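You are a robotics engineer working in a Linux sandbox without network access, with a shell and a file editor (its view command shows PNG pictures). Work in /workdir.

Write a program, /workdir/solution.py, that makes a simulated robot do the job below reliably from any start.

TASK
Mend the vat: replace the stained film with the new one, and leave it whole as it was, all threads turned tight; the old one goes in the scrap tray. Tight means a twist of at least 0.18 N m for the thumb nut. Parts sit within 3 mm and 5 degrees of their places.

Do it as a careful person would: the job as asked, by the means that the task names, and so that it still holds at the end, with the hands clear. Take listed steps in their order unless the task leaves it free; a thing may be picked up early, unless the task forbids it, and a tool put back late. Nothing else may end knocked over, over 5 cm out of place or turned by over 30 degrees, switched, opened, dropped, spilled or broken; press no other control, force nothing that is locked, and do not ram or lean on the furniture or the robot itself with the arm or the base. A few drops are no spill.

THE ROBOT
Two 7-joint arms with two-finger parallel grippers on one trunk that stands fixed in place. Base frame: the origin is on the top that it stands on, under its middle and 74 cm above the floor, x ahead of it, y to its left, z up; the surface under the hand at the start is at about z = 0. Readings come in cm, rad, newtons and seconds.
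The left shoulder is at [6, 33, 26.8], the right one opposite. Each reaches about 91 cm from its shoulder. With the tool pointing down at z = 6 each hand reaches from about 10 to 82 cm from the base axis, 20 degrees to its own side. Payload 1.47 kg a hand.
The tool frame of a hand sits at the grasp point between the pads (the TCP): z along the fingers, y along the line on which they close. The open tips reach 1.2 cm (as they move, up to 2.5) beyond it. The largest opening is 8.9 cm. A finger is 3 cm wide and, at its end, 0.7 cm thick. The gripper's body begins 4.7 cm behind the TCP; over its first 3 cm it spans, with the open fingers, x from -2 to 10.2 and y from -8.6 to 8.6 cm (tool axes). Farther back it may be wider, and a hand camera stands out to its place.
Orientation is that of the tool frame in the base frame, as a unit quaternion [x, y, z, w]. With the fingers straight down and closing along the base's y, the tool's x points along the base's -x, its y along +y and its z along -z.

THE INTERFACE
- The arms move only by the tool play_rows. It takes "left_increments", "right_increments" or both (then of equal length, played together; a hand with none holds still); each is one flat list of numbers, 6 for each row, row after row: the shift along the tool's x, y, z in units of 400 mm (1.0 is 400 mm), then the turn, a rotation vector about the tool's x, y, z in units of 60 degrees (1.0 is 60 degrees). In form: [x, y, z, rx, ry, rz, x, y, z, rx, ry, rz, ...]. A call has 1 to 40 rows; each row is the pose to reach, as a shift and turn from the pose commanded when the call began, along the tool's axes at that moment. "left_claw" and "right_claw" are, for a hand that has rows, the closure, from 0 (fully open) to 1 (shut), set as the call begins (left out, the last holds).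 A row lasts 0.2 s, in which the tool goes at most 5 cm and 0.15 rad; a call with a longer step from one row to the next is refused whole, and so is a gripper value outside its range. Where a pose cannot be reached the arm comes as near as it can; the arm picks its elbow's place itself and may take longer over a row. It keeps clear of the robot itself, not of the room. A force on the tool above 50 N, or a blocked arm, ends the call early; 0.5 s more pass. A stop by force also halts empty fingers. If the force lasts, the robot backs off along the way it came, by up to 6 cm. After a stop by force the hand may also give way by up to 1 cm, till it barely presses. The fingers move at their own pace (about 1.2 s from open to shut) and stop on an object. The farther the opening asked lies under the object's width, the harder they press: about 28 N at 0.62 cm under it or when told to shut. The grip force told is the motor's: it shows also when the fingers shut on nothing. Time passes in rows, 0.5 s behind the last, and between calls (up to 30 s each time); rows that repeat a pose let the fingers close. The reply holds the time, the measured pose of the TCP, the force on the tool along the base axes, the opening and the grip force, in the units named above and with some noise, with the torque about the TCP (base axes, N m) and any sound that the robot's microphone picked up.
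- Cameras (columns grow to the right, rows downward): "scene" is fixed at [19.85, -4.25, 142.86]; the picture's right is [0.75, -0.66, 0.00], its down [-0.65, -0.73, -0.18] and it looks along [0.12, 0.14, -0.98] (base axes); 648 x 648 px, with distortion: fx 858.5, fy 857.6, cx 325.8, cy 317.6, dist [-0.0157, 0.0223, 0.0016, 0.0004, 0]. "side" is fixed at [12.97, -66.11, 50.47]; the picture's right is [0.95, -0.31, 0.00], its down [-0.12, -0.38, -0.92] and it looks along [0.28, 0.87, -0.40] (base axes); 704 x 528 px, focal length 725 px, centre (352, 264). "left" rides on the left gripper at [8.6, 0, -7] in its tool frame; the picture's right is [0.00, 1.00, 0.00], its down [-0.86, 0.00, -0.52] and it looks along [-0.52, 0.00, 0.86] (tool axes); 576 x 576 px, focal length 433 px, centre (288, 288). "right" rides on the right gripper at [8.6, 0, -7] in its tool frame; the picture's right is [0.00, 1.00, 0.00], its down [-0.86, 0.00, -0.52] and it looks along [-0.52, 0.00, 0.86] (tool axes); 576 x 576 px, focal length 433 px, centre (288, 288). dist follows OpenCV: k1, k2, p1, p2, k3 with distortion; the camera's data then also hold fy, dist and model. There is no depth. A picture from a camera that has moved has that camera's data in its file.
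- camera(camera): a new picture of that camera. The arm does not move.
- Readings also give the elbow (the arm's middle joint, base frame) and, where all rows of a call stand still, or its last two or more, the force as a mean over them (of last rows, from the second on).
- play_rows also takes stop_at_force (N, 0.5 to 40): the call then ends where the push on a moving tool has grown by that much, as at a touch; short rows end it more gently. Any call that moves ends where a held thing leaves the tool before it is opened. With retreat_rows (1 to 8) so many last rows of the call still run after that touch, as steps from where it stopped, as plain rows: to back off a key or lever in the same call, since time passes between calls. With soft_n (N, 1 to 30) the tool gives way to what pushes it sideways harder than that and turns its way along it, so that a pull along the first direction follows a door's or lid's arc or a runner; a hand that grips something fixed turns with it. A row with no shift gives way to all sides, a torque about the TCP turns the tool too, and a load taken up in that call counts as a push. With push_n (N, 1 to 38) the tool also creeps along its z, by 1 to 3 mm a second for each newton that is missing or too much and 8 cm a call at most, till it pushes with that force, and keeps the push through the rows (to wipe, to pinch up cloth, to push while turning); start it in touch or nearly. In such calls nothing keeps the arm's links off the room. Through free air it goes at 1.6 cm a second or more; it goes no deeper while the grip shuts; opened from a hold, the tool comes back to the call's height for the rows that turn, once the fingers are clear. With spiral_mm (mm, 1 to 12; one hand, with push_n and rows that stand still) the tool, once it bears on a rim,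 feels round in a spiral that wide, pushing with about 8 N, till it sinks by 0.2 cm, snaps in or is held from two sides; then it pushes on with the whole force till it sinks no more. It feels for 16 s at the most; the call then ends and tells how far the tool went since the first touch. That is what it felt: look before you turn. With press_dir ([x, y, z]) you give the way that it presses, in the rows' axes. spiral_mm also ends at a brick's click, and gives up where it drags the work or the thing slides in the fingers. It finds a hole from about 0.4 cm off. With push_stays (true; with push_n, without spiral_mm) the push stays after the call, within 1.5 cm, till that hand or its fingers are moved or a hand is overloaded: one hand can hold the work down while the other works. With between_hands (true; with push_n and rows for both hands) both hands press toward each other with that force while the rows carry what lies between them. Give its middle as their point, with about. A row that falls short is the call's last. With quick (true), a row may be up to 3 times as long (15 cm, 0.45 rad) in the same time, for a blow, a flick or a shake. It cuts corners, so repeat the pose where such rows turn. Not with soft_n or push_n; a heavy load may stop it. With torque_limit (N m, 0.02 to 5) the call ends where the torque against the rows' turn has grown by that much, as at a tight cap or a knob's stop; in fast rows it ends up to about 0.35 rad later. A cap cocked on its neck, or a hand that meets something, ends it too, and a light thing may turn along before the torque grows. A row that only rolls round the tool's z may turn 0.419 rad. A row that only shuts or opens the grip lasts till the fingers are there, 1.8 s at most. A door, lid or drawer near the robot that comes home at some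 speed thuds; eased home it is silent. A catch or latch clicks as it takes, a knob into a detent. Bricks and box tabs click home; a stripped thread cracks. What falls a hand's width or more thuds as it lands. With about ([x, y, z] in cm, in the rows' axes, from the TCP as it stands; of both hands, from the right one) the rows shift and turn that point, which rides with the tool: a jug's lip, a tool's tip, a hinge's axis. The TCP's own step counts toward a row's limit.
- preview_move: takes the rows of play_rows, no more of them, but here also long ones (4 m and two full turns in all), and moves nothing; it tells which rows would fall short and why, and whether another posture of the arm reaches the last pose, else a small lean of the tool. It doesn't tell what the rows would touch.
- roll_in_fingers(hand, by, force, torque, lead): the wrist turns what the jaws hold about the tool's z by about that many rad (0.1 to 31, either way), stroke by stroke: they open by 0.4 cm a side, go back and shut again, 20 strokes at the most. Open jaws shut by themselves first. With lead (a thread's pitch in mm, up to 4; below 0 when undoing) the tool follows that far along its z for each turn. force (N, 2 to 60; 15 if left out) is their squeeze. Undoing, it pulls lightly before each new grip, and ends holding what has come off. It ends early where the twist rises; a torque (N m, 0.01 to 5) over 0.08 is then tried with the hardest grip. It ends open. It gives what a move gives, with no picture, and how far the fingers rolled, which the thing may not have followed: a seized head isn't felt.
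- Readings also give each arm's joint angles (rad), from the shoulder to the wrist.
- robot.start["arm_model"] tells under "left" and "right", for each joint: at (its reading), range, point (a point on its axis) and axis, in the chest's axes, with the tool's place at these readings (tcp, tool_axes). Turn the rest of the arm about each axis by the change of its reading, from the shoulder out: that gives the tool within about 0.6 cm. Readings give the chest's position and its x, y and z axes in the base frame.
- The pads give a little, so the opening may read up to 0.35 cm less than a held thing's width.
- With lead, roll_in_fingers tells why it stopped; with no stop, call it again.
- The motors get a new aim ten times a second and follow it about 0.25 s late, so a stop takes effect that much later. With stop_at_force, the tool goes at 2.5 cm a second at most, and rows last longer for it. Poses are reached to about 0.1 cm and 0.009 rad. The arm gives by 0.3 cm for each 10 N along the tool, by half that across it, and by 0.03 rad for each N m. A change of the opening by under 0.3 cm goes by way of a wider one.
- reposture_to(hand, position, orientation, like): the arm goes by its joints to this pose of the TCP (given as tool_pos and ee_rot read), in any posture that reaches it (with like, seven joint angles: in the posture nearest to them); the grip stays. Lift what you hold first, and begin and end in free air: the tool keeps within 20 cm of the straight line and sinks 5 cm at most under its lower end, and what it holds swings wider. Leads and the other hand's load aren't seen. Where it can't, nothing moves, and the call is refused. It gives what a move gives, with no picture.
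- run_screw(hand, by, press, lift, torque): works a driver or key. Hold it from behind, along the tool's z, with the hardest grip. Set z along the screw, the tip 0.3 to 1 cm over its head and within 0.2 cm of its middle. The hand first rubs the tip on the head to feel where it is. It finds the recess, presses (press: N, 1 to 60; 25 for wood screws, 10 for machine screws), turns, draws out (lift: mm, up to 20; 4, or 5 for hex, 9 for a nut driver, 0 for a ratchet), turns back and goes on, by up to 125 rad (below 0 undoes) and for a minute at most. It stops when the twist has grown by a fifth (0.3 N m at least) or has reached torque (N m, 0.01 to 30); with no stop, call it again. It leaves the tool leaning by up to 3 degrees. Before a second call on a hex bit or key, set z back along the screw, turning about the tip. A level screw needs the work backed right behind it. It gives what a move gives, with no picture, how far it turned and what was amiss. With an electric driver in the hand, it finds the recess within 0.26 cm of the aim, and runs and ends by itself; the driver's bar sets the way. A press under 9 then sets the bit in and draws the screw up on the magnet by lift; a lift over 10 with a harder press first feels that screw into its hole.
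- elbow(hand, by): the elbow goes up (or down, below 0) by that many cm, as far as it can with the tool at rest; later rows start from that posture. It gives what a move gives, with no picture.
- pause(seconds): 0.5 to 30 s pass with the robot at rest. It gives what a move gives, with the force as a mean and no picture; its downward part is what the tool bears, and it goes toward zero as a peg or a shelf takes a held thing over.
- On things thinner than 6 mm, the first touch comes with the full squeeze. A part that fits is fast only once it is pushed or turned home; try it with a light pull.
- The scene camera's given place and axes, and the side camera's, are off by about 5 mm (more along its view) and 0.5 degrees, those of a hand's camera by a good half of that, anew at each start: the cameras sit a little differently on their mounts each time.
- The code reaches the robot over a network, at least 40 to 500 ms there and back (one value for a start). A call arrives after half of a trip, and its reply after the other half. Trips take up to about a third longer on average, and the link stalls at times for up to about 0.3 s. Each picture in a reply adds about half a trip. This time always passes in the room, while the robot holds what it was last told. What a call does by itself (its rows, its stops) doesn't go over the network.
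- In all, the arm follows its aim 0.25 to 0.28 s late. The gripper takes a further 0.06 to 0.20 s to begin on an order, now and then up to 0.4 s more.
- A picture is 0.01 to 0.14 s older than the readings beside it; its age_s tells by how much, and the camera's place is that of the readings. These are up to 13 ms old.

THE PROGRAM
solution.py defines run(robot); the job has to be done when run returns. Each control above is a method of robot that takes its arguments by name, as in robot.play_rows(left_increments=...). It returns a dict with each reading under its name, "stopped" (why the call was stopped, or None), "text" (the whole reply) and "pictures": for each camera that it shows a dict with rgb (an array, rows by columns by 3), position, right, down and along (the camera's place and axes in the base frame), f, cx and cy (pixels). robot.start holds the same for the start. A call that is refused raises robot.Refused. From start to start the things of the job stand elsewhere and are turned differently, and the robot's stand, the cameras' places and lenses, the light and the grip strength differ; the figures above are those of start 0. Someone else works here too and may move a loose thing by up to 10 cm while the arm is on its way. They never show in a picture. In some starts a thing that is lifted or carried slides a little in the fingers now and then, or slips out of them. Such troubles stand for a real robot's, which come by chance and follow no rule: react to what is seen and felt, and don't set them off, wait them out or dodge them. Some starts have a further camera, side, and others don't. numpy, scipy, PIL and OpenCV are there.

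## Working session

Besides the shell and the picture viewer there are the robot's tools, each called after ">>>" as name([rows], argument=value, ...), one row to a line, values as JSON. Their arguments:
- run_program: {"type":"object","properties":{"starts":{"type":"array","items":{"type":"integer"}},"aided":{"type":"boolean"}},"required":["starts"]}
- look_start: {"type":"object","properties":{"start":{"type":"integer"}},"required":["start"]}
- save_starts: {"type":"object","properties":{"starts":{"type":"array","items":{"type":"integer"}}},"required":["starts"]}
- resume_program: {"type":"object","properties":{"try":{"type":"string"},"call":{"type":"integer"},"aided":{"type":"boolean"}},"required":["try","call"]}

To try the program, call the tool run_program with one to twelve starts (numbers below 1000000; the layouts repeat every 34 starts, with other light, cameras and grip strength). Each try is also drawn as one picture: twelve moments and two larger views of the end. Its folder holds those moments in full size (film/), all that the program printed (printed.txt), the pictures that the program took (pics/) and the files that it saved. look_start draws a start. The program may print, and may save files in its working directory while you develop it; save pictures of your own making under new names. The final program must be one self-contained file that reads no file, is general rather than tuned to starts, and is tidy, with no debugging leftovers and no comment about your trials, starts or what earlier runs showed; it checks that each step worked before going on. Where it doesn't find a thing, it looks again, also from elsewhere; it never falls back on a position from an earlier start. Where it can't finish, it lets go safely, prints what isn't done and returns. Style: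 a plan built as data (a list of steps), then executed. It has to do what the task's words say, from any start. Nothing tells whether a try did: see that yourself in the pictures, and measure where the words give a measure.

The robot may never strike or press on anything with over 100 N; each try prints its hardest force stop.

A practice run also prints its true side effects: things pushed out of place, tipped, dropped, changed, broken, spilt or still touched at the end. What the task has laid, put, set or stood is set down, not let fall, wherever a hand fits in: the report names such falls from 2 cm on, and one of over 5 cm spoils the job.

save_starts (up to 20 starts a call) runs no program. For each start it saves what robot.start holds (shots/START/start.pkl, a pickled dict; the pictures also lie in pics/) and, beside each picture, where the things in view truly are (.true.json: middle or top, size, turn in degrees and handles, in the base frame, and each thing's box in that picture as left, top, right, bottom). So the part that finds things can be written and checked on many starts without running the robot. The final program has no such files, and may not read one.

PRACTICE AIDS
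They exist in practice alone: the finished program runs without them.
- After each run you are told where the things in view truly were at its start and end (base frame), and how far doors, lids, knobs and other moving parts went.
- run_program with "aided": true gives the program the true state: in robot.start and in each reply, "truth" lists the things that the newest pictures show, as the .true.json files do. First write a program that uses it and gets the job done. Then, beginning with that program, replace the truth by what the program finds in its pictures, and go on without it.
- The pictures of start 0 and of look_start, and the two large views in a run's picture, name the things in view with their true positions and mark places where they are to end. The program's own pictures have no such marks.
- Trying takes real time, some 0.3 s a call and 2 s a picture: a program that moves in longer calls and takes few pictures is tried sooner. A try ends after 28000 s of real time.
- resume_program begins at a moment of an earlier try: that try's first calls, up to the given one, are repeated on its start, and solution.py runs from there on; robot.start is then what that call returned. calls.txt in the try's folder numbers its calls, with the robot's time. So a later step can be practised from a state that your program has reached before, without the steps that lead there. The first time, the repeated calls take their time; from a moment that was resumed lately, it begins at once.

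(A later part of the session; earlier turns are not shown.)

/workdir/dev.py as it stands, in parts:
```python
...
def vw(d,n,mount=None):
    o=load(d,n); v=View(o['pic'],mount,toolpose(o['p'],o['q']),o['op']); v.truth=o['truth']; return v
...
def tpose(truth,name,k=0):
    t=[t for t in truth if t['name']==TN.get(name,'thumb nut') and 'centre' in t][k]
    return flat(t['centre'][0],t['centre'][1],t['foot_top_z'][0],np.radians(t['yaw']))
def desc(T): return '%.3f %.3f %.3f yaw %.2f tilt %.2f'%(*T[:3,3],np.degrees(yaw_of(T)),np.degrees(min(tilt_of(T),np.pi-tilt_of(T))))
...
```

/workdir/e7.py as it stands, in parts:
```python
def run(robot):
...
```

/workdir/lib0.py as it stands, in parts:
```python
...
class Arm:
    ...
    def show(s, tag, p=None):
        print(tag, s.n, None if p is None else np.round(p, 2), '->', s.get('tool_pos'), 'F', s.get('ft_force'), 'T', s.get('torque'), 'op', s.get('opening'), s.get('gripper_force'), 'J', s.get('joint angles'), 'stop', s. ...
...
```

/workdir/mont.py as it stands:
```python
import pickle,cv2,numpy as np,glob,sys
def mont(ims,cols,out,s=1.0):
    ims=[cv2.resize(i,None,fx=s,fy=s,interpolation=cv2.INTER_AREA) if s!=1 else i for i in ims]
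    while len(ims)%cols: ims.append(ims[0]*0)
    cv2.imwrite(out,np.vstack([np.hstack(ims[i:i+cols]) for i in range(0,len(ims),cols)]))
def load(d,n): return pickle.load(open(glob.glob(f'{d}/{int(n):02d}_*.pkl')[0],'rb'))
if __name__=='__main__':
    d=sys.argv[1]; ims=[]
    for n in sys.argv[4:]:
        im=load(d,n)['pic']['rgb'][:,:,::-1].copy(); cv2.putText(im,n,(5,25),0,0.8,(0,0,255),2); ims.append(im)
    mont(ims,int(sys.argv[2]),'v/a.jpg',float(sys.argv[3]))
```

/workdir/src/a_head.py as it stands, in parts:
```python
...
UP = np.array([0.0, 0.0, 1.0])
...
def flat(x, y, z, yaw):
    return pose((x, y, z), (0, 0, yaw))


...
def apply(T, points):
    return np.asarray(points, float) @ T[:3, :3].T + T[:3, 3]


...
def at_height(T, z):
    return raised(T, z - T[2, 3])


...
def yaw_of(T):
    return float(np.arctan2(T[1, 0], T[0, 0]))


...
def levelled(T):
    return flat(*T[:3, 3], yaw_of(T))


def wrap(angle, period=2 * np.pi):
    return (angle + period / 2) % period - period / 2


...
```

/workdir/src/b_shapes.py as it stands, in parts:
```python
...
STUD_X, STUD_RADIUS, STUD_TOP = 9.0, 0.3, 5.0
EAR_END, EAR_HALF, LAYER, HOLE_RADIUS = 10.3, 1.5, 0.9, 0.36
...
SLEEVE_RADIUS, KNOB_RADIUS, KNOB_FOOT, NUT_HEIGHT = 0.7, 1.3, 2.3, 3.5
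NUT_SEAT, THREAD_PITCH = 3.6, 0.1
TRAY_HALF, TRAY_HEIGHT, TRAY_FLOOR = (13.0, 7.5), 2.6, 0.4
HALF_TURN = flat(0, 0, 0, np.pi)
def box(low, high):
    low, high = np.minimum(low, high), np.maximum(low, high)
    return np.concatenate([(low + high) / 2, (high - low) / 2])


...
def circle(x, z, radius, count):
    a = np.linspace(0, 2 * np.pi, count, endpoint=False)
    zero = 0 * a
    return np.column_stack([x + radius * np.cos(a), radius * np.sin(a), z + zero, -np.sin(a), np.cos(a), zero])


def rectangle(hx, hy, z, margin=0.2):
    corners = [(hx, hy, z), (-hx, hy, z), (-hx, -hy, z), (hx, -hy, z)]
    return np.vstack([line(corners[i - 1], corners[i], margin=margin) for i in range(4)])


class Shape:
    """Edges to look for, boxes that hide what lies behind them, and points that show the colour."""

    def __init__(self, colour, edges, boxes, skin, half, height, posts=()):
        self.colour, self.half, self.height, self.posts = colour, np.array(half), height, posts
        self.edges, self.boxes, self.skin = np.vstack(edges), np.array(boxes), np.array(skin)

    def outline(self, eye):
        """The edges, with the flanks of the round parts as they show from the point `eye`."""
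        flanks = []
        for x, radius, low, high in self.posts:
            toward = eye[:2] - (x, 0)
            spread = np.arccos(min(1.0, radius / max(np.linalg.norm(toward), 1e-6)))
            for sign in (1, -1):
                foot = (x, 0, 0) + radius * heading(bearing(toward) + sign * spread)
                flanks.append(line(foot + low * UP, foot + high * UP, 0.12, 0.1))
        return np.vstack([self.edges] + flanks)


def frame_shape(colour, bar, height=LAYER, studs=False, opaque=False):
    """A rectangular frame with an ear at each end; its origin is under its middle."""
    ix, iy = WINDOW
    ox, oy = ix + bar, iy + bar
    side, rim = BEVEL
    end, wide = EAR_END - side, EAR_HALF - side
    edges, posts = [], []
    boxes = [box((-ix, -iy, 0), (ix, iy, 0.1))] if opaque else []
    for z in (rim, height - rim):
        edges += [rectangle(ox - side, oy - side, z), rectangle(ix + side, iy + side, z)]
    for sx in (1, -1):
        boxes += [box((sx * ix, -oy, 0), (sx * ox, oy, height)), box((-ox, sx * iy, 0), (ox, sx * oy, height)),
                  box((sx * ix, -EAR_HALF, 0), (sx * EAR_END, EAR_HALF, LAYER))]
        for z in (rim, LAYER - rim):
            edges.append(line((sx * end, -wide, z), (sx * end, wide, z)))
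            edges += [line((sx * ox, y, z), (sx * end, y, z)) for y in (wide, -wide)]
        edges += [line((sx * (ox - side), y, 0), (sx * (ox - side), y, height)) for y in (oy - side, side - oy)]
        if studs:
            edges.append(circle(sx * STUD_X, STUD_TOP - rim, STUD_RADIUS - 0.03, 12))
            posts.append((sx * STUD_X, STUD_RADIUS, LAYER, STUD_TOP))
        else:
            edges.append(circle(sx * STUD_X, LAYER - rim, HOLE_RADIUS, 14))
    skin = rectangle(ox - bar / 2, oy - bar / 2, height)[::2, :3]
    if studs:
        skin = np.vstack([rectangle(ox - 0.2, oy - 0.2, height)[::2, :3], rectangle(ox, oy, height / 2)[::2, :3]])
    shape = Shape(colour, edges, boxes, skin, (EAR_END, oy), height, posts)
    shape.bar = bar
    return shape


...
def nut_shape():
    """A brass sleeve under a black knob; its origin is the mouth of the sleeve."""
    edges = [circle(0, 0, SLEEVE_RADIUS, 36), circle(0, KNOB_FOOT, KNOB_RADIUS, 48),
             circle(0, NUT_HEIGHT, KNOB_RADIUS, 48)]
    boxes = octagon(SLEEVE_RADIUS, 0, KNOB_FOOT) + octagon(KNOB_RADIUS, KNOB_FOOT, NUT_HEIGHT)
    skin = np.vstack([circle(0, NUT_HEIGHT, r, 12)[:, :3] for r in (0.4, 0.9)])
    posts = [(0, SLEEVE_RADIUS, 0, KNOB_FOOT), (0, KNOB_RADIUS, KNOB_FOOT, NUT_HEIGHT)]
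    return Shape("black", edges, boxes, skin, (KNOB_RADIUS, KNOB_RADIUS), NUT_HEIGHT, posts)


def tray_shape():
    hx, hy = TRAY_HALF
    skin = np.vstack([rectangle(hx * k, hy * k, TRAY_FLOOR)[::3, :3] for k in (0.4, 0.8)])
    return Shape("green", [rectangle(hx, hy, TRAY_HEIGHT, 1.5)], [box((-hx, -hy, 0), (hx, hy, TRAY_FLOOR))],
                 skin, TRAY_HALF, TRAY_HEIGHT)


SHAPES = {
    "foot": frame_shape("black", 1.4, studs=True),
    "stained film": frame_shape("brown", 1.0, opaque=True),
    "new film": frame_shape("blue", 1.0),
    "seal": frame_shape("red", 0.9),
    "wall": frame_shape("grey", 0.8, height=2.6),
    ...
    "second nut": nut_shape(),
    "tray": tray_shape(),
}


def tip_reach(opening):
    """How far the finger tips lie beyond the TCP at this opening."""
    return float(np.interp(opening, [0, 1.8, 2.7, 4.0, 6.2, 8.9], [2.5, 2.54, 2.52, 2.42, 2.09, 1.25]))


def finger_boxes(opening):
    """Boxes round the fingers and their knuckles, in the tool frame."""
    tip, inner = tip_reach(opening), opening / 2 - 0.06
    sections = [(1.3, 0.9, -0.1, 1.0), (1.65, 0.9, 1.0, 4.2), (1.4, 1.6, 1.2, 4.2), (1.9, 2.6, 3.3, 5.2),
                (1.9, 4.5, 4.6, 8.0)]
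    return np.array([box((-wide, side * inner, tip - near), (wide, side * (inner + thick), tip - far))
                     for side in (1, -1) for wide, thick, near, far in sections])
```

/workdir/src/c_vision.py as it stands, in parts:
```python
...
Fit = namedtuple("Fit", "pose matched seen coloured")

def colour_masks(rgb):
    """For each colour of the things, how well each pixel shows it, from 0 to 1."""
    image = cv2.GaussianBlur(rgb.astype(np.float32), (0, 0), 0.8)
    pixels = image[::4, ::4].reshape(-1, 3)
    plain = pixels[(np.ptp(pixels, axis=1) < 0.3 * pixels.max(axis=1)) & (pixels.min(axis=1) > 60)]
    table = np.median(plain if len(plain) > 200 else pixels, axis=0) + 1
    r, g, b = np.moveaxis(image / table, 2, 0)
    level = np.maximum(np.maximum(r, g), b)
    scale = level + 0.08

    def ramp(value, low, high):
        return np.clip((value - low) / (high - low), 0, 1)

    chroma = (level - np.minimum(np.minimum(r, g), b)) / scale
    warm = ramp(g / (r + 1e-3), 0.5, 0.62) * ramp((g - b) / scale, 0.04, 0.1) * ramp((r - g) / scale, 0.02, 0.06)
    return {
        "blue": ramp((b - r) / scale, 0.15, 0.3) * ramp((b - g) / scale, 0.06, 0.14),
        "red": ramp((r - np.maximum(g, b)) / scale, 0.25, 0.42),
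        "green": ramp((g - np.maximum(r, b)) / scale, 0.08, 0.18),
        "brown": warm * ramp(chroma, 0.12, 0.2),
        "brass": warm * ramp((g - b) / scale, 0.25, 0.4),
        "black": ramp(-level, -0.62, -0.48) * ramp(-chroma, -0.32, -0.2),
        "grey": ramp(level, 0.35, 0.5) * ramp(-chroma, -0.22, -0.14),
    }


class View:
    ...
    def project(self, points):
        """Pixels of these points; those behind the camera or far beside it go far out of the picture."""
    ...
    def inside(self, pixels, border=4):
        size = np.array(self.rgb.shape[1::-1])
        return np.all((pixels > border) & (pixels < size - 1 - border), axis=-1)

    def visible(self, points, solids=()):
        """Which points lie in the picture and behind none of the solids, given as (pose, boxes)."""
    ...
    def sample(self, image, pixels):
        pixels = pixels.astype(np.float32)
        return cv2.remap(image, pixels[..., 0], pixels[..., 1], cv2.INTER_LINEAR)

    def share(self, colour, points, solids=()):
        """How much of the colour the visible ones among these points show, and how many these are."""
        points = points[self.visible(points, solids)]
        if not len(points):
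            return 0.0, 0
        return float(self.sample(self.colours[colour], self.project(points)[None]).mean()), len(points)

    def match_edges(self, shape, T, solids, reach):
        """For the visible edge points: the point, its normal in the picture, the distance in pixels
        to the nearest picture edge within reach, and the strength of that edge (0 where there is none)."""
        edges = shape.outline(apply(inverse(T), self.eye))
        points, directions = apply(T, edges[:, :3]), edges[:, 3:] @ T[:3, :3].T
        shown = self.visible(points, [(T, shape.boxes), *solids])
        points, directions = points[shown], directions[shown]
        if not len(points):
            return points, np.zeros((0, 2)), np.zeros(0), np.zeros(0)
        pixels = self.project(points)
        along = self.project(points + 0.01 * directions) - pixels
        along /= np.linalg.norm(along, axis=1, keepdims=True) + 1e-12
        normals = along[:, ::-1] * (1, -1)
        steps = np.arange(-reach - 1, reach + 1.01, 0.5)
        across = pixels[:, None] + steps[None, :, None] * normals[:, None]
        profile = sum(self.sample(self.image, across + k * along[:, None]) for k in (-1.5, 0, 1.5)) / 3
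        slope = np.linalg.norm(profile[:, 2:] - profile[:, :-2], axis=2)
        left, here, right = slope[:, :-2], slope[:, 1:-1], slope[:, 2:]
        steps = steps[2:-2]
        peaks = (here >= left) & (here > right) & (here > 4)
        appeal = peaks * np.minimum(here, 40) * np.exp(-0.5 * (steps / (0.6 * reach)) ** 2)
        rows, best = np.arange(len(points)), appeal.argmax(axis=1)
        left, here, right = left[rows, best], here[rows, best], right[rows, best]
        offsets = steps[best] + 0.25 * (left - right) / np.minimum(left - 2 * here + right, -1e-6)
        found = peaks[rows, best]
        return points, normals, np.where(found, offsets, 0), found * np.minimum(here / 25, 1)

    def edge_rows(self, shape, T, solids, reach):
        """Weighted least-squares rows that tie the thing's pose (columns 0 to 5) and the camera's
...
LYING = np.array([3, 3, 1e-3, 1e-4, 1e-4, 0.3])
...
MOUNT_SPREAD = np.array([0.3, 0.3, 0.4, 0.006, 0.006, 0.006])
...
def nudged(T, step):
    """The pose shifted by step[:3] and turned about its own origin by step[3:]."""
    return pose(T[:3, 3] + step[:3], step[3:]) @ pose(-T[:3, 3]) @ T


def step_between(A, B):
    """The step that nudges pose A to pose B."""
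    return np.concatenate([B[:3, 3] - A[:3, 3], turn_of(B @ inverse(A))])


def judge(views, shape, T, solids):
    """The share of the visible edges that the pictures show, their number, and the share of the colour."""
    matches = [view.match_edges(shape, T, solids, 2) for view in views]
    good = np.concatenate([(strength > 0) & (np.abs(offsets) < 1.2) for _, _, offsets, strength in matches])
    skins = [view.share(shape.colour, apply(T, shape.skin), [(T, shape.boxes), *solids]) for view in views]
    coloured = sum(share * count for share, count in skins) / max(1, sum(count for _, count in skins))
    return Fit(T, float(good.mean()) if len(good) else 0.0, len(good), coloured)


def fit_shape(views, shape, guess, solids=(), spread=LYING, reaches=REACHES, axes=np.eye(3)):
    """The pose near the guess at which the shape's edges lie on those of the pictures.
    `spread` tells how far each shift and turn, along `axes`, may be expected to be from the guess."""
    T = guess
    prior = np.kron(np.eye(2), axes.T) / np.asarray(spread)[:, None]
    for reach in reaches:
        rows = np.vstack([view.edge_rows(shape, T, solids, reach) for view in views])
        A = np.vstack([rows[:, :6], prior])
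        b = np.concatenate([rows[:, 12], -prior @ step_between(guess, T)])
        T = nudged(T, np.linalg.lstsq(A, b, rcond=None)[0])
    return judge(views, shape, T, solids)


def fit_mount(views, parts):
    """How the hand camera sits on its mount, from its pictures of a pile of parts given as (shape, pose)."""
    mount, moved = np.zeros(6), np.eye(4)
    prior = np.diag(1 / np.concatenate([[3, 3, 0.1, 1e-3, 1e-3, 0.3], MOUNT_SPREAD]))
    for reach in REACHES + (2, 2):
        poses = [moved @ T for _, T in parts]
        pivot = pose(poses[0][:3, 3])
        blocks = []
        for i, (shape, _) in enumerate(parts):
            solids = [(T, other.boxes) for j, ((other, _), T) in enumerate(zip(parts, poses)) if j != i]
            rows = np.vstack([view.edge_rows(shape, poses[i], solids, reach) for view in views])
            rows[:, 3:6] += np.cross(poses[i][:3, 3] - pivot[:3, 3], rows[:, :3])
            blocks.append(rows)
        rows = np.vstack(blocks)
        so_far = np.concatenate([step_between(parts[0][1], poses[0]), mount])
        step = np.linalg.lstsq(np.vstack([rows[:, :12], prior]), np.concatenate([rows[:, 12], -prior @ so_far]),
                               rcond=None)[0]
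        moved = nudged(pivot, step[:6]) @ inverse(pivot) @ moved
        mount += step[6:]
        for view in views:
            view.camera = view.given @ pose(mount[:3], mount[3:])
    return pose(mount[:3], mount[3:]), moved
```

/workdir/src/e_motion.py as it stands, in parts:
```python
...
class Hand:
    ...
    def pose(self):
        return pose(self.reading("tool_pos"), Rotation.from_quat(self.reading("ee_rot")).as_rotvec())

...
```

View /workdir/v/a.jpg

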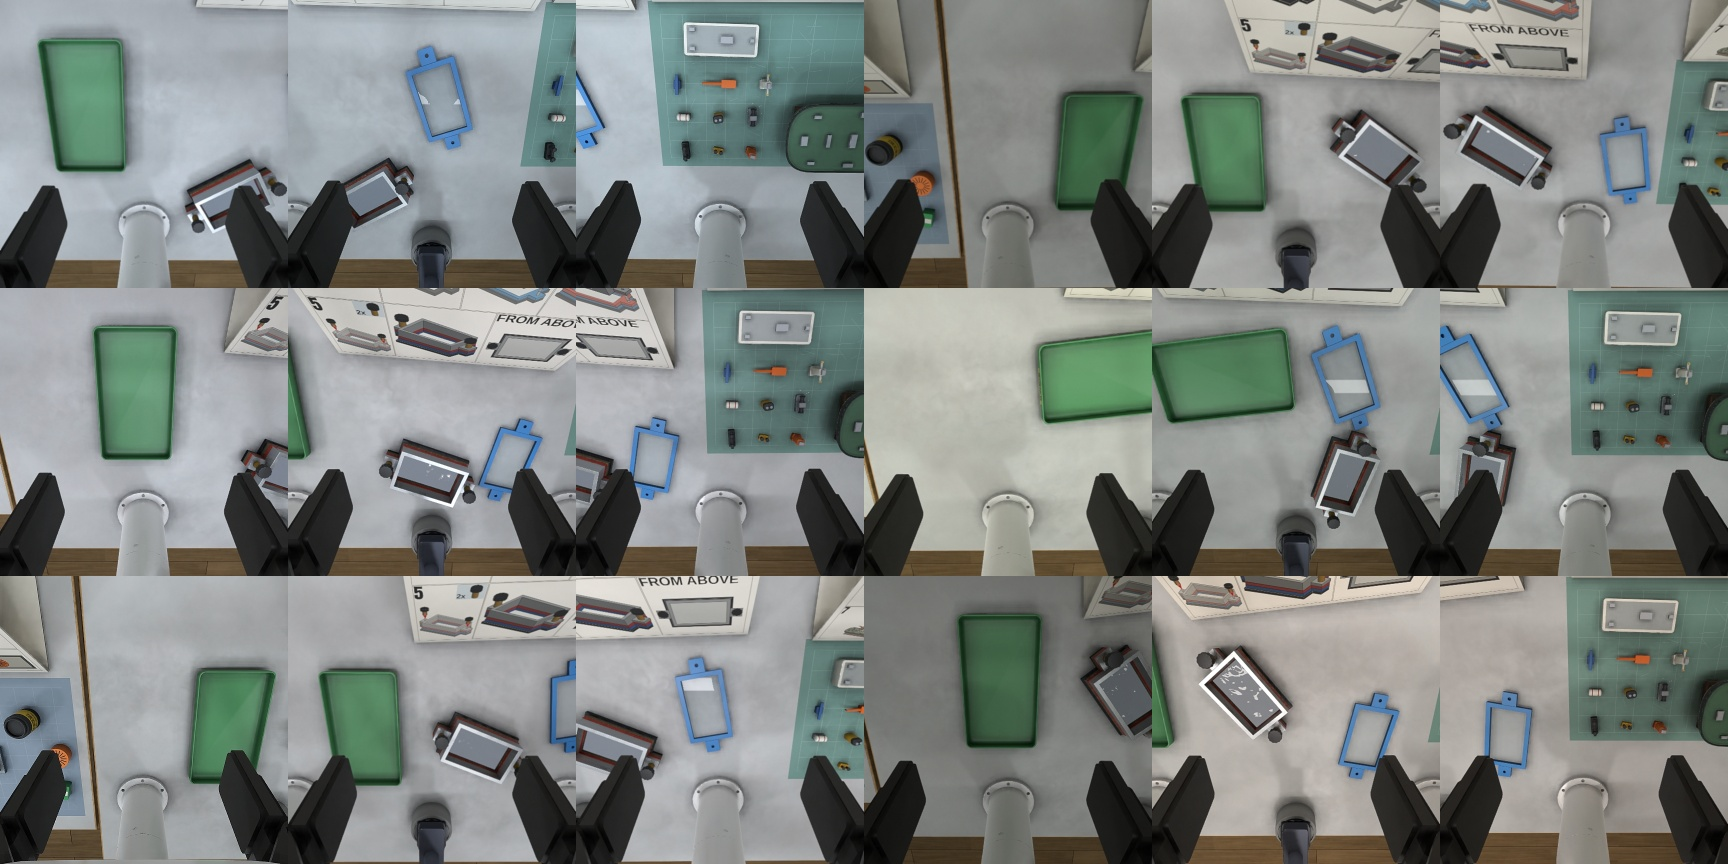

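```bash
cd /workdir; python3 - <<'E'
import re
s=open('src/b_shapes.py').read()
s=s.replace('''class Shape:
    """Edges to look for, boxes that hide what lies behind them, and points that show the colour."""

    def __init__(self, colour, edges, boxes, skin, half, height, posts=()):
        self.colour, self.half, self.height, self.posts = colour, np.array(half), height, posts
        self.edges, self.boxes, self.skin = np.vstack(edges), np.array(boxes), np.array(skin)
''','''class Shape:
    """Edges to look for, boxes that hide what lies behind them, and skins: a colour with points that show it.
    The first skin lies on the top face, at height `top`. Posts are upright round parts."""

    def __init__(self, edges, boxes, skins, half, top, posts=()):
        self.edges, self.boxes, self.skins = np.vstack(edges), np.vstack(boxes), skins
        self.half, self.top, self.posts = np.array(half), top, list(posts)
''')
s=s.replace('''    skin = rectangle(ox - bar / 2, oy - bar / 2, height)[::2, :3]
    if studs:
        skin = np.vstack([rectangle(ox - 0.2, oy - 0.2, height)[::2, :3], rectangle(ox, oy, height / 2)[::2, :3]])
    shape = Shape(colour, edges, boxes, skin, (EAR_END, oy), height, posts)
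    shape.bar = bar
    return shape
''','''    skins = [(colour, rectangle(ox - bar / 2, oy - bar / 2, height)[::2, :3])]
    if studs:
        skins.append((colour, rectangle(ox, oy, height / 2)[::2, :3]))
    return Shape(edges, boxes, skins, (EAR_END, oy), height, posts)
''')
s=s.replace('''    return Shape("black", edges, boxes, skin, (KNOB_RADIUS, KNOB_RADIUS), NUT_HEIGHT, posts)''','''    return Shape(edges, boxes, [("black", skin)], (KNOB_RADIUS, KNOB_RADIUS), NUT_HEIGHT, posts)''')
s=s.replace('''    return Shape("green", [rectangle(hx, hy, TRAY_HEIGHT, 1.5)], [box((-hx, -hy, 0), (hx, hy, TRAY_FLOOR))],
                 skin, TRAY_HALF, TRAY_HEIGHT)
''','''    boxes = [box((-hx, -hy, 0), (hx, hy, TRAY_FLOOR))]
    for sign in (1, -1):
        boxes += [box((sign * hx, -hy, 0), (sign * (hx - TRAY_RIM), hy, TRAY_HEIGHT)),
                  box((-hx, sign * hy, 0), (hx, sign * (hy - TRAY_RIM), TRAY_HEIGHT))]
    return Shape([rectangle(hx, hy, TRAY_HEIGHT, 1.5)], boxes, [("green", skin)], TRAY_HALF, TRAY_HEIGHT)
''')
s=s.replace("TRAY_HALF, TRAY_HEIGHT, TRAY_FLOOR = (13.0, 7.5), 2.6, 0.4","TRAY_HALF, TRAY_HEIGHT, TRAY_FLOOR, TRAY_RIM = (13.0, 7.5), 2.6, 0.4, 0.4")
s=s.replace('''    "tray": tray_shape(),
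}
''','''    "tray": tray_shape(),
}
NUTS = ("first nut", "second nut")
SEATS = {
    "foot": np.zeros(3),
    "stained film": LAYER * UP,
    "new film": LAYER * UP,
    "seal": 2 * LAYER * UP,
    "wall": 3 * LAYER * UP,
    "first nut": np.array([STUD_X, 0, NUT_SEAT]),
    "second nut": np.array([-STUD_X, 0, NUT_SEAT]),
}


def pile_shape(names):
    """The shape of the foot with these parts, listed from the bottom up, in their seats."""
    frames = [name for name in names if name not in NUTS]
    edges, boxes, skins, posts = [], [], [], []
    for name in frames[::-1] + [name for name in names if name in NUTS]:
        shape, seat = SHAPES[name], SEATS[name]
        edges.append(shape.edges + (*seat, 0, 0, 0))
        boxes.append(shape.boxes + (*seat, 0, 0, 0))
        skins += [(colour, points + seat) for colour, points in shape.skins]
        posts += [(x + seat[0], radius, low + seat[2], high + seat[2]) for x, radius, low, high in shape.posts]
    return Shape(edges, boxes, skins, SHAPES["foot"].half, SEATS[frames[-1]][2] + SHAPES[frames[-1]].top, posts)
''')
open('src/b_shapes.py','w').write(s)

s=open('src/c_vision.py').read()
s=s.replace('''def colour_masks(rgb):
    """For each colour of the things, how well each pixel shows it, from 0 to 1."""''','''def colour_masks(rgb):
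    """For each colour of the things, and for the bare table, how well each pixel shows it, from 0 to 1."""''')
s=s.replace('''    return {
        "blue"''','''    soft = cv2.GaussianBlur(np.log(level + 0.1), (0, 0), 1.2)
    slope = np.hypot(*np.gradient(soft))
    return {
        "table": ramp(-slope, -0.022, -0.012) * ramp(-chroma, -0.12, -0.08) * ramp(level, 0.45, 0.55),
        "blue"''')
a=s.index('    def share(self'); b=s.index('    def match_edges')
s=s[:a]+'''    def shades(self, colour, points, solids=()):
        """How well each of the visible ones among these points shows the colour."""
        points = points[self.visible(points, solids)]
        return self.sample(self.colours[colour], self.project(points)[None])[0] if len(points) else np.zeros(0)

'''+s[b:]
a=s.index('def judge('); b=s.index('def fit_shape')
s=s[:a]+'''def judge(views, shape, T, solids):
    """The share of the visible edges that the pictures show, their number, and how well the colours show."""
    matches = [view.match_edges(shape, T, solids, 2) for view in views]
    good = np.concatenate([(strength > 0) & (np.abs(offsets) < 1.2) for _, _, offsets, strength in matches])
    solids = [(T, shape.boxes), *solids]
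    shades = np.concatenate([view.shades(colour, apply(T, points), solids)
                             for colour, points in shape.skins for view in views])
    return Fit(T, good.sum() / (len(good) + 5), len(good), shades.sum() / (len(shades) + 1))


'''+s[b:]
a=s.index('def fit_mount')
s=s[:a]+'''def fit_mount(views, shape, poses):
    """How the hand camera sits on its mount, and the pose of a shape that stood still on the table.
    `poses` tells where each of the views shows the shape if the camera sits as given."""
    T, mount = at_height(levelled(poses[0]), 0), np.zeros(6)
    start, prior = T, np.diag(1 / np.concatenate([[3, 3, 0.1, 1e-3, 1e-3, 0.3], MOUNT_SPREAD]))
    for reach in (3, 6, 4, 3, 2, 2, 2):
        blocks = [view.edge_rows(shape, seen, (), reach) for view, seen in zip(views, poses)]
        for rows, seen in zip(blocks, poses):
            rows[:, 12] += rows[:, :6] @ step_between(T, seen)
        rows = np.vstack(blocks)
        so_far = np.concatenate([step_between(start, T), mount])
        step = np.linalg.lstsq(np.vstack([rows[:, :12], prior]), np.concatenate([rows[:, 12], -prior @ so_far]),
                               rcond=None)[0]
        T, mount = nudged(T, step[:6]), mount + step[6:]
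        poses = [T] * len(views)
        for view in views:
            view.camera = view.given @ pose(mount[:3], mount[3:])
    return pose(mount[:3], mount[3:]), T


def grid(low, high, cell):
    """Points on the table, indexed by x and y."""
    x, y = np.meshgrid(np.arange(low[0], high[0], cell), np.arange(low[1], high[1], cell), indexing="ij")
    return np.stack([x, y, 0 * x], axis=-1)


def stencil(points, values, size):
    """A square kernel with these values at these offsets, given in cells, from its middle."""
    kernel = np.zeros((2 * size + 1, 2 * size + 1), np.float32)
    np.add.at(kernel, tuple(np.round(points[:, :2]).astype(int).T + size), values / len(points))
    return kernel


def propose(view, shape, z, solids, count=4, cell=0.25):
    """Level poses at height z for which the picture shows something like the shape's top face."""
    coarse = grid((-4, -76), (68, 76), 4 * cell) + (z + shape.top) * UP
    shown = view.visible(coarse.reshape(-1, 3), solids).reshape(coarse.shape[:2])
    if shown.sum() < 20:
        return []
    i, j, across, down = cv2.boundingRect(shown.T.astype(np.uint8))
    shown = np.kron(shown[i:i + across, j:j + down], np.ones((4, 4), np.float32))
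    points = coarse[i, j] + grid((0, 0), np.array(shown.shape) * cell, cell)
    pixels = view.project(points)
    gx, gy = np.gradient(view.sample(view.image, pixels), axis=(0, 1))
    xx, xy, yy = [np.sum(a * b, axis=2) for a, b in ((gx, gx), (gx, gy), (gy, gy))]
    weight = shown * view.inside(pixels) / (xx + yy + 60)
    colour, skin = shape.skins[0]
    layers = [(xx - yy) * weight, 2 * xy * weight, view.sample(view.colours[colour], pixels) * shown]
    layers = [cv2.GaussianBlur(layer.astype(np.float32), (0, 0), 0.8) for layer in layers]
    face = shape.edges[(np.abs(shape.edges[:, 2] - shape.top) < 0.1) & (shape.edges[:, 5] == 0)]
    size = int(np.linalg.norm(shape.half) / cell) + 2
    yaws = np.radians(np.arange(0, 180, 3)) if shape.half[0] > shape.half[1] else [0.0]
    scores = []
    for yaw in yaws:
        turn = flat(0, 0, 0, yaw)
        edge, twice = apply(turn, face[:, :3]) / cell, 2 * (yaw + np.arctan2(face[:, 4], face[:, 3]))
        kernels = [stencil(edge, -np.cos(twice), size), stencil(edge, -np.sin(twice), size),
                   stencil(apply(turn, skin) / cell, 1.0, size)]
        a, b, c = [cv2.filter2D(layer, -1, kernel, borderType=cv2.BORDER_CONSTANT)
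                   for layer, kernel in zip(layers, kernels)]
        scores.append((a + b) * (c + 0.05))
    best, which = np.max(scores, axis=0), np.argmax(scores, axis=0)
    found = []
    while len(found) < count and best.max() > 0.02:
        at = np.unravel_index(best.argmax(), best.shape)
        found.append(flat(*points[at][:2], z, yaws[which[at]]))
        best[np.linalg.norm(points - points[at], axis=2) < 0.7] = 0
    return found


def merit(fit, shape):
    """How surely a fit shows the shape, from 0 to 1."""
    return fit.matched * min(1.0, fit.coloured / 0.6) * min(1.0, fit.seen / (0.2 * len(shape.edges)))


def search(views, shape, heights, solids=(), spread=LYING):
    """The best fit of the shape anywhere in one of the pictures, or None."""
    fits = [fit_shape([view], shape, guess, solids, spread)
            for view in views for z in heights for guess in propose(view, shape, z, solids)]
    return max(fits, key=lambda fit: merit(fit, shape) + 0.2 * fit.seen / len(shape.edges), default=None)
'''
open('src/c_vision.py','w').write(s)
E
cat > t5.py <<'E'
from dev import *
import time
pile=pile_shape(["foot","stained film","seal","wall","first nut","second nut"])
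SP=np.array([3,3,0.3,1e-4,1e-4,0.3])
for s in sys.argv[1:]:
    d=f'runs/010_start{s}'
    vs=[vw(d,n) for n in (1,2,3)]
    tr=sum([v.truth for v in vs],[])
    for name,shape in (('foot',pile),('new film',SHAPES['new film']),('tray',SHAPES['tray'])):
        t0=time.time(); T=tpose(tr,name); out=''
        for v in vs:
            fs=[fit_shape([v],shape,g,(),SP) for g in propose(v,shape,0,())]
            ok=[f for f in fs if np.linalg.norm(f.pose[:2,3]-T[:2,3])<1.2 and abs(wrap(yaw_of(f.pose)-yaw_of(T),np.pi))<0.05]
            bad=[f for f in fs if not any(f is o for o in ok)]
            for tag,l in (('ok',ok),('BAD',bad)):
                if l:
                    f=max(l,key=lambda f:merit(f,shape))
                    if tag=='ok' or merit(f,shape)>0.15: out+=' %s m%.2f(%.2f,%d,%.2f) e%.1f'%(tag,merit(f,shape),f.matched,f.seen,f.coloured,np.linalg.norm(f.pose[:3,3]-T[:3,3]))
            out+=' |'
        print(s,name,len(shape.edges),out,'%.1fs'%(time.time()-t0))
E
python3 t5.py 0 1 2 4 8 9 13 16 21 26 33
```

```text
0 foot 2824  ok m0.91(0.91,1175,0.97) e0.4 BAD m0.17(0.23,1587,0.43) e20.8 | ok m0.84(0.84,1022,0.99) e0.3 BAD m0.23(0.30,1207,0.47) e3.6 | BAD m0.25(0.38,1349,0.39) e57.7 | 16.1s
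0 new film 632  | ok m0.99(0.99,492,0.98) e0.2 BAD m0.45(0.45,492,0.72) e0.7 | ok m0.97(0.97,171,0.95) e0.3 BAD m0.53(0.53,192,0.80) e1.2 | 12.1s
0 tray 232  ok m0.95(0.95,232,0.99) e0.5 BAD m0.78(0.78,232,0.98) e1.5 | | BAD m0.75(0.76,142,0.59) e103.7 | 11.9s
1 foot 2824  BAD m0.19(0.26,1624,0.43) e46.0 | ok m0.82(0.82,1370,0.97) e0.5 | BAD m0.27(0.36,1479,0.45) e35.6 | 13.7s
1 new film 632  | BAD m0.24(0.47,179,0.30) e25.0 | ok m0.98(0.98,472,0.98) e0.5 | 11.4s
1 tray 232  ok m0.98(0.98,215,0.99) e0.4 BAD m0.92(0.92,232,0.77) e1.7 | ok m0.98(0.98,232,0.99) e1.2 BAD m0.89(0.89,232,0.99) e1.9 | | 10.5s
2 foot 2824  BAD m0.20(0.28,1418,0.43) e49.8 | ok m0.87(0.87,1284,0.95) e0.4 BAD m0.56(0.56,1291,0.79) e1.0 | BAD m0.16(0.23,1590,0.43) e19.8 | 12.2s
2 new film 632  | | ok m0.99(0.99,509,0.98) e0.3 BAD m0.75(0.75,530,0.70) e1.3 | 11.6s
2 tray 232  ok m0.97(0.97,232,0.99) e1.3 BAD m0.81(0.81,228,0.99) e1.9 | ok m0.98(0.98,232,0.99) e0.7 BAD m0.81(0.81,232,0.77) e1.6 | | 11.7s
4 foot 2824  BAD m0.17(0.23,1510,0.43) e45.1 | ok m0.78(0.78,1307,0.99) e0.5 | BAD m0.16(0.22,1587,0.43) e26.7 | 13.0s
4 new film 632  | ok m0.97(0.97,238,0.97) e0.6 | ok m0.98(0.98,509,0.98) e0.5 BAD m0.47(0.47,509,0.72) e0.6 | 10.8s
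4 tray 232  ok m0.95(0.95,209,0.96) e1.2 BAD m0.91(0.91,216,0.96) e2.3 | ok m0.93(0.93,209,0.95) e0.7 BAD m0.73(0.73,216,0.96) e1.9 | | 10.9s
8 foot 2824  | ok m0.88(0.88,1623,0.99) e0.4 BAD m0.47(0.47,1683,0.64) e3.6 | ok m0.89(0.89,1443,0.97) e0.5 | 13.5s
8 new film 632  | | ok m0.99(0.99,507,0.98) e0.6 | 10.3s
8 tray 232  ok m0.96(0.96,203,0.97) e0.2 BAD m0.85(0.85,206,0.75) e1.8 | ok m0.96(0.96,208,0.99) e1.4 BAD m0.85(0.85,212,0.79) e1.5 | | 10.5s
9 foot 2824  BAD m0.16(0.23,1416,0.42) e45.0 | ok m0.90(0.90,1415,0.96) e0.4 BAD m0.46(0.46,1326,0.74) e1.1 | ok m0.82(0.82,1049,0.96) e0.5 | 12.5s
9 new film 632  | ok m0.98(0.98,468,0.98) e0.4 | ok m0.97(0.97,469,0.98) e0.5 | 9.8s
9 tray 232  ok m0.84(0.84,232,0.99) e1.2 | ok m0.63(0.63,139,0.99) e0.7 BAD m0.95(0.95,143,0.98) e1.5 | | 9.9s
13 foot 2824  BAD m0.18(0.26,1624,0.43) e34.3 | ok m0.91(0.91,1406,0.98) e0.6 | BAD m0.31(0.39,1317,0.47) e33.0 | 12.9s
13 new film 632  | ok m0.92(0.92,443,0.93) e0.5 BAD m0.52(0.52,459,0.77) e0.7 | ok m0.98(0.98,444,0.98) e0.6 | 11.1s
13 tray 232  ok m0.87(0.87,232,0.99) e0.6 | BAD m0.69(0.69,84,0.80) e1.8 | | 13.1s
16 foot 2824  BAD m0.19(0.27,1418,0.42) e42.4 | ok m0.89(0.89,1323,0.99) e0.3 | BAD m0.20(0.29,1624,0.43) e25.4 | 16.0s
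16 new film 632  | ok m0.98(0.98,263,0.97) e0.3 | ok m0.99(0.99,479,0.98) e0.3 BAD m0.48(0.48,466,0.77) e0.4 | 11.1s
16 tray 232  ok m0.94(0.94,232,0.99) e0.8 BAD m0.82(0.82,232,0.78) e1.9 | ok m0.83(0.83,199,0.99) e0.6 BAD m0.77(0.77,230,0.77) e1.9 | | 10.6s
21 foot 2824  ok m0.83(0.83,1074,0.95) e0.2 BAD m0.20(0.20,1283,0.63) e2.3 | ok m0.84(0.84,1382,0.98) e0.5 | | 15.9s
21 new film 632  | ok m0.96(0.96,469,0.93) e0.5 | ok m0.98(0.98,447,0.95) e0.4 | 14.6s
21 tray 232  ok m0.85(0.85,232,0.99) e1.1 | BAD m0.93(0.93,76,0.80) e1.4 | | 13.9s
26 foot 2824  BAD m0.18(0.25,1582,0.43) e44.5 | ok m0.88(0.88,1379,0.99) e0.0 | | 15.6s
26 new film 632  | ok m0.97(0.97,493,0.98) e0.1 | ok m0.99(0.99,398,0.98) e0.1 | 12.2s
26 tray 232  ok m0.97(0.97,163,0.99) e0.6 BAD m0.85(0.85,169,0.99) e1.7 | ok m0.96(0.96,215,0.99) e1.0 BAD m0.79(0.79,232,0.99) e1.8 | | 10.5s
33 foot 2824  | ok m0.88(0.88,1203,0.99) e0.3 BAD m0.54(0.54,1221,0.95) e0.9 | BAD m0.15(0.30,1572,0.31) e25.1 | 12.8s
33 new film 632  | ok m0.98(0.98,224,0.97) e0.3 | ok m0.99(0.99,467,0.98) e0.2 | 12.1s
33 tray 232  ok m0.90(0.90,212,0.99) e0.5 BAD m0.80(0.80,211,0.99) e1.6 | ok m0.95(0.95,232,0.99) e0.3 BAD m0.80(0.80,232,0.77) e1.8 | | 13.3s
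```

```bash
cd /workdir; cat > t6.py <<'E'
from dev import *
import time
m=pickle.load(open('v/m32.pkl','rb'))
v=vw('runs/007_start32',59,m); T=tpose(v.truth,'tray'); print(desc(T))
def draw(v,pts,sc=2):
    im=cv2.resize(v.rgb[:,:,::-1].copy(),None,fx=sc,fy=sc,interpolation=cv2.INTER_CUBIC)
    for P,c in pts:
        for q in v.project(P): cv2.circle(im,tuple(np.round(((q+0.5)*sc-0.5)*16).astype(int)),16,c,-1,cv2.LINE_AA,4)
    return im
R=lambda a,b,z: apply(T,rectangle(a,b,z,1.0)[::2,:3])
cv2.imwrite('v/a.jpg',draw(v,[(R(13,7.5,2.6),(0,0,255)),(R(12.6,7.1,2.6),(255,0,0)),(R(13,7.5,0),(0,255,255)),(R(12.6,7.1,0.4),(255,255,255))]))
import cProfile
cProfile.run("search([v],SHAPES['new film'],[0]);search([v],pile_shape(['foot','stained film','seal','wall']),[0])",sort='tottime')
E
python3 t6.py | head -16
```

```text
34.600 19.500 0.000 yaw 0.00 tilt 0.00
         58698 function calls in 6.495 seconds

   Ordered by: internal time

   ncalls  tottime  percall  cumtime  percall filename:lineno(function)
      360    5.198    0.014    5.198    0.014 {filter2D}
      925    0.456    0.000    0.456    0.000 {method 'reduce' of 'numpy.ufunc' objects}
       78    0.210    0.003    0.686    0.009 c_vision.py:71(visible)
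      175    0.098    0.001    0.098    0.001 {remap}
       54    0.075    0.001    0.995    0.018 c_vision.py:94(match_edges)
      197    0.050    0.000    0.092    0.000 c_vision.py:55(project)
        2    0.045    0.023    5.397    2.698 c_vision.py:207(propose)
      216    0.040    0.000    0.142    0.001 c_vision.py:109(<genexpr>)
      923    0.037    0.000    0.038    0.000 a_head.py:35(apply)
       62    0.033    0.001    0.033    0.001 {method 'argmax' of 'numpy.ndarray' objects}
```

View /workdir/v/a.jpg

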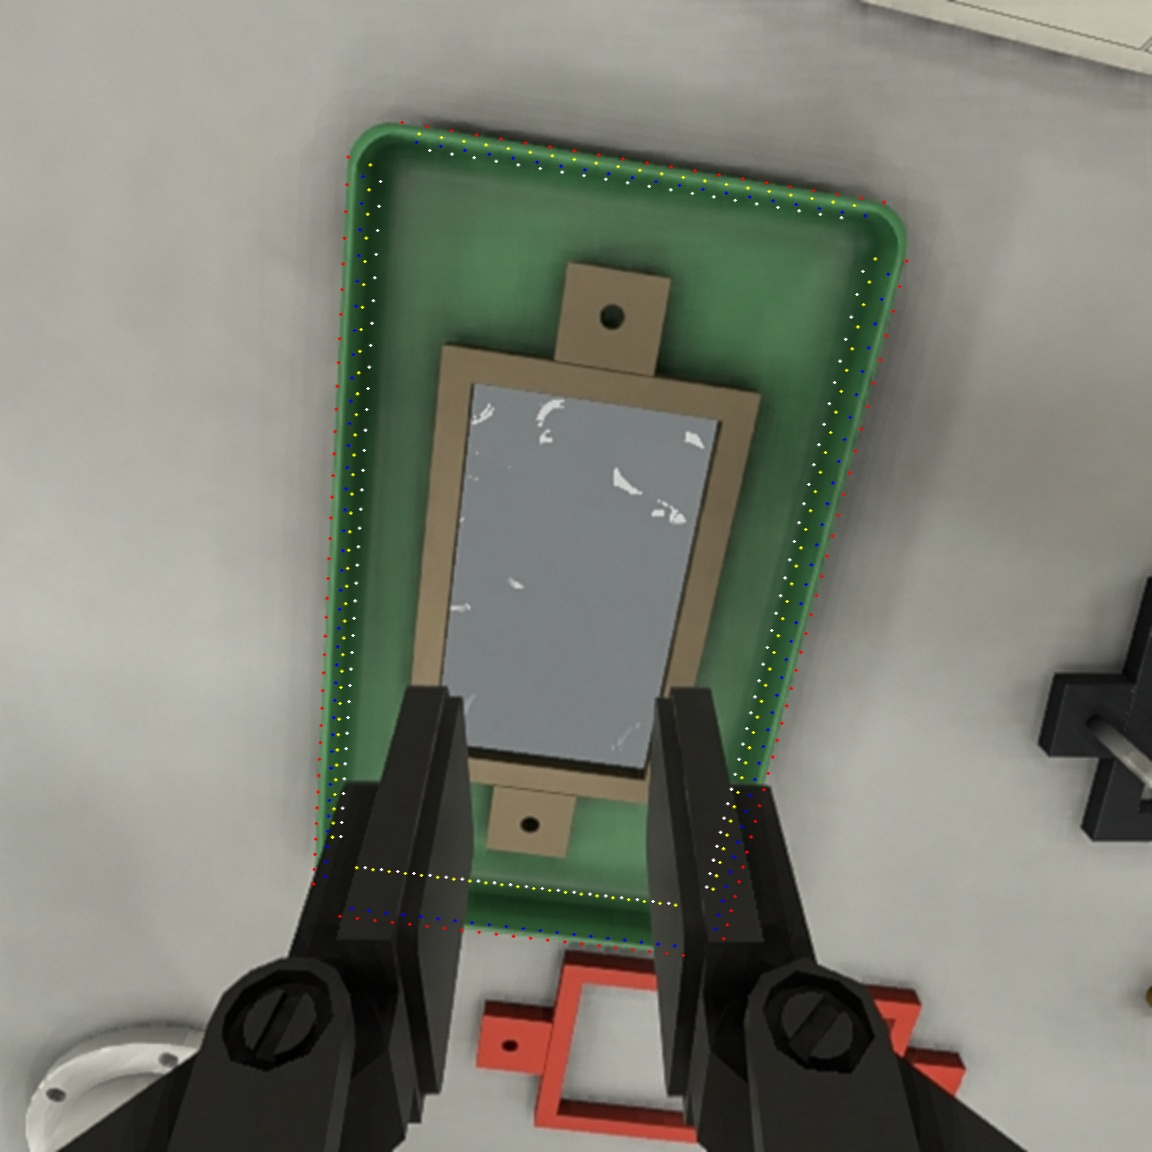

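```bash
cd /workdir; python3 - <<'E'
s=open('src/b_shapes.py').read()
s=s.replace('''    skin = np.vstack([rectangle(hx * k, hy * k, TRAY_FLOOR)[::3, :3] for k in (0.4, 0.8)])
''','''    rim = TRAY_HEIGHT - 0.2
    skins = [(colour, rectangle(hx + out, hy + out, rim, 1.5)[::2, :3])
             for colour, out in (("green", -0.3), ("grey", 0.4))]
''')
s=s.replace('''[rectangle(hx, hy, TRAY_HEIGHT, 1.5)], boxes, [("green", skin)], TRAY_HALF, TRAY_HEIGHT)''','''[rectangle(hx, hy, rim, 1.5)], boxes, skins, TRAY_HALF, rim)''')
s=s.replace('''box((sign * hx, -hy, 0), (sign * (hx - TRAY_RIM), hy, TRAY_HEIGHT)),
                  box((-hx, sign * hy, 0), (hx, sign * (hy - TRAY_RIM), TRAY_HEIGHT))]''','''box((sign * hx, -hy, 0), (sign * (hx - TRAY_RIM), hy, rim)),
                  box((-hx, sign * hy, 0), (hx, sign * (hy - TRAY_RIM), rim))]''')
s=s.replace("TRAY_HALF, TRAY_HEIGHT, TRAY_FLOOR, TRAY_RIM = (13.0, 7.5), 2.6, 0.4, 0.4","TRAY_HALF, TRAY_HEIGHT, TRAY_FLOOR, TRAY_RIM = (13.0, 7.5), 2.6, 0.4, 0.6")
s=s.replace('''    The first skin lies on the top face, at height `top`. Posts are upright round parts."""''','''    `top` is the height of the face that shows best from above. Posts are upright round parts."""''')
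open('src/b_shapes.py','w').write(s)
s=open('src/c_vision.py').read()
a=s.index('def stencil'); b=s.index('def merit')
s=s[:a]+'''def gather(layer, offsets, weights, border):
    """For each cell of a padded layer, the weighted mean of the layer at these offsets from it."""
    rows, columns = np.array(layer.shape) - 2 * border
    total = np.zeros((rows, columns), np.float32)
    for (i, j), weight in zip(np.round(offsets[:, :2]).astype(int) + border, weights / len(offsets)):
        cv2.scaleAdd(layer[i:i + rows, j:j + columns], float(weight), total, total)
    return total


def propose(view, shape, z, solids, count=3, cell=0.25):
    """Level poses at height z for which the picture shows something like the shape's top face."""
    coarse = grid((-4, -76), (68, 76), 4 * cell) + (z + shape.top) * UP
    shown = view.visible(coarse.reshape(-1, 3), solids).reshape(coarse.shape[:2])
    if shown.sum() < 20:
        return []
    i, j, rows, columns = cv2.boundingRect(shown.T.astype(np.uint8))
    shown = np.kron(shown[i:i + rows, j:j + columns], np.ones((4, 4)))
    points = coarse[i, j] + grid((0, 0), np.array(shown.shape) * cell, cell)
    pixels = view.project(points)
    border = int(np.linalg.norm(shape.half) / cell) + 5

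    def layer(values):
        return np.pad(cv2.GaussianBlur((values * shown).astype(np.float32), (0, 0), 0.8), border)

    gx, gy = np.gradient(view.sample(view.image, pixels), axis=(0, 1))
    xx, xy, yy = [np.sum(a * b, axis=2) for a, b in ((gx, gx), (gx, gy), (gy, gy))]
    weight = view.inside(pixels) / (xx + yy + 60)
    cosine, sine = layer((xx - yy) * weight), layer(2 * xy * weight)
    skins = [(layer(view.sample(view.colours[colour], pixels)), skin[::1 + len(skin) // 30])
             for colour, skin in shape.skins if abs(skin[0, 2] - shape.top) < 0.1]
    face = shape.edges[(np.abs(shape.edges[:, 2] - shape.top) < 0.1) & (shape.edges[:, 5] == 0)]
    face = face[::1 + len(face) // 90]
    yaws = np.radians(np.arange(0, 180, 3)) if shape.half[0] > shape.half[1] else [0.0]
    scores = []
    for yaw in yaws:
        turn = flat(0, 0, 0, yaw)
        edge, twice = apply(turn, face[:, :3]) / cell, 2 * (yaw + np.arctan2(face[:, 4], face[:, 3]))
        score = gather(cosine, edge, -np.cos(twice), border) + gather(sine, edge, -np.sin(twice), border)
        for shades, skin in skins:
            score *= gather(shades, apply(turn, skin) / cell, np.ones(len(skin)), border) + 0.05
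        scores.append(score)
    best, which = np.max(scores, axis=0), np.argmax(scores, axis=0)
    found, least = [], max(0.01, 0.5 * best.max())
    while len(found) < count and best.max() > least:
        at = np.unravel_index(best.argmax(), best.shape)
        found.append(flat(*points[at][:2], z, yaws[which[at]]))
        best[np.linalg.norm(points - points[at], axis=2) < 0.7] = 0
    return found


'''+s[b:]
s=s.replace("return fit.matched * min(1.0, fit.coloured / 0.6) * min(1.0, fit.seen / (0.2 * len(shape.edges)))","return fit.matched * fit.coloured * min(1.0, fit.seen / (0.2 * len(shape.edges)))")
open('src/c_vision.py','w').write(s)
E
sed -i 's/merit(f,shape)>0.15/merit(f,shape)>0.3/' t5.py; python3 t5.py 0 1 2 4 8 9 13 16 21 26 33 | grep -v "new film"
```

```text
0 foot 2824  ok m0.88(0.91,1175,0.97) e0.4 | ok m0.83(0.84,1022,0.99) e0.3 | | 4.9s
0 tray 232  ok m0.96(0.97,232,0.99) e0.8 | | | 2.0s
1 foot 2824  | ok m0.80(0.82,1370,0.97) e0.4 | | 5.7s
1 tray 232  ok m0.78(0.97,215,0.80) e0.4 BAD m0.62(0.92,232,0.67) e1.7 | ok m0.97(0.98,232,1.00) e1.0 BAD m0.72(0.88,232,0.81) e1.8 | | 2.2s
2 foot 2824  | ok m0.82(0.86,1283,0.95) e0.4 BAD m0.44(0.56,1291,0.79) e1.0 | | 5.0s
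2 tray 232  ok m0.84(0.96,229,0.88) e0.7 | ok m0.96(0.97,232,0.98) e0.6 BAD m0.64(0.78,232,0.81) e1.9 | | 2.2s
4 foot 2824  | ok m0.77(0.78,1307,0.99) e0.5 | | 5.7s
4 tray 232  ok m0.65(0.93,211,0.70) e1.1 BAD m0.64(0.91,216,0.71) e2.2 | ok m0.78(0.87,209,0.90) e0.8 BAD m0.58(0.73,216,0.79) e1.9 | | 2.2s
8 foot 2824  | ok m0.86(0.88,1623,0.99) e0.4 | ok m0.86(0.89,1443,0.96) e0.5 | 5.4s
8 tray 232  ok m0.76(0.96,203,0.79) e0.2 BAD m0.55(0.77,210,0.71) e2.0 | ok m0.86(0.95,207,0.90) e0.3 | | 2.0s
9 foot 2824  | ok m0.87(0.90,1415,0.96) e0.4 | ok m0.79(0.82,1049,0.96) e0.5 | 5.0s
9 tray 232  ok m0.82(0.93,232,0.88) e1.2 | ok m0.89(0.91,142,0.97) e1.1 BAD m0.71(0.95,143,0.75) e1.5 | | 2.0s
13 foot 2824  | ok m0.89(0.91,1407,0.98) e0.5 | | 5.5s
13 tray 232  ok m0.83(0.84,232,1.00) e0.4 | | | 2.2s
16 foot 2824  | ok m0.88(0.89,1323,0.99) e0.3 | | 5.7s
16 tray 232  ok m0.86(0.98,232,0.88) e1.2 | ok m0.81(0.97,201,0.83) e0.7 | | 2.2s
21 foot 2824  ok m0.79(0.83,1074,0.95) e0.2 | ok m0.82(0.84,1382,0.98) e0.5 | | 5.4s
21 tray 232  ok m0.76(0.80,232,0.95) e1.0 | | | 2.0s
26 foot 2824  | ok m0.87(0.88,1379,0.99) e0.0 | | 5.3s
26 tray 232  ok m0.83(0.97,163,0.86) e0.4 BAD m0.36(0.49,232,0.75) e6.6 | ok m0.84(0.91,220,0.92) e1.5 | | 2.2s
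33 foot 2824  | ok m0.88(0.89,1203,0.99) e0.3 | | 5.5s
33 tray 232  ok m0.79(0.91,212,0.87) e0.4 BAD m0.47(0.70,232,0.67) e1.5 | ok m0.97(0.98,232,0.99) e0.7 BAD m0.64(0.79,232,0.81) e1.5 | | 2.3s
```

```bash
cd /workdir; cat > t7.py <<'E'
from dev import *
m=pickle.load(open('v/m32.pkl','rb'))
ims=[]
for n in (1,7,37,39):
    v=vw('runs/007_start32',n,m); im=v.rgb[:,:,::-1].copy(); im=np.clip(im.astype(float)*2.0,0,255).astype(np.uint8)
    T,bs=v.fingers[0]
    for b in bs:
        c=np.array(list(itertools.product((-1,1),repeat=3)))*b[3:]+b[:3]
        q=v.project(apply(T,c)); q=q[q[:,0]>-5000]
        if len(q)>2: cv2.polylines(im,[cv2.convexHull(q.astype(np.int32))],True,(0,0,255),1)
    ims.append(im)
mont(ims,4,'v/a.jpg',0.75)
E
python3 t7.py; ls runs/007_start32/film runs/009_start32/film; python3 - <<'E'
import cv2,glob
fs=sorted(glob.glob('/workdir/runs/007_start32/film/*'))
print([cv2.imread(f).shape for f in fs][:3])
E
```

```text
runs/007_start32/film:
00_0s.png
01_21s.png
02_37s.png
03_73s.png
04_100s.png
05_119s.png
06_144s.png
07_171s.png
08_202s.png
09_251s.png
10_296s.png
11_321s.png

runs/009_start32/film:
00_26s.png
01_32s.png
02_44s.png
03_51s.png
04_57s.png
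05_63s.png
06_91s.png
07_103s.png
08_116s.png
09_129s.png
10_162s.png
11_162s.png
[(400, 640, 3), (400, 640, 3), (400, 640, 3)]
```

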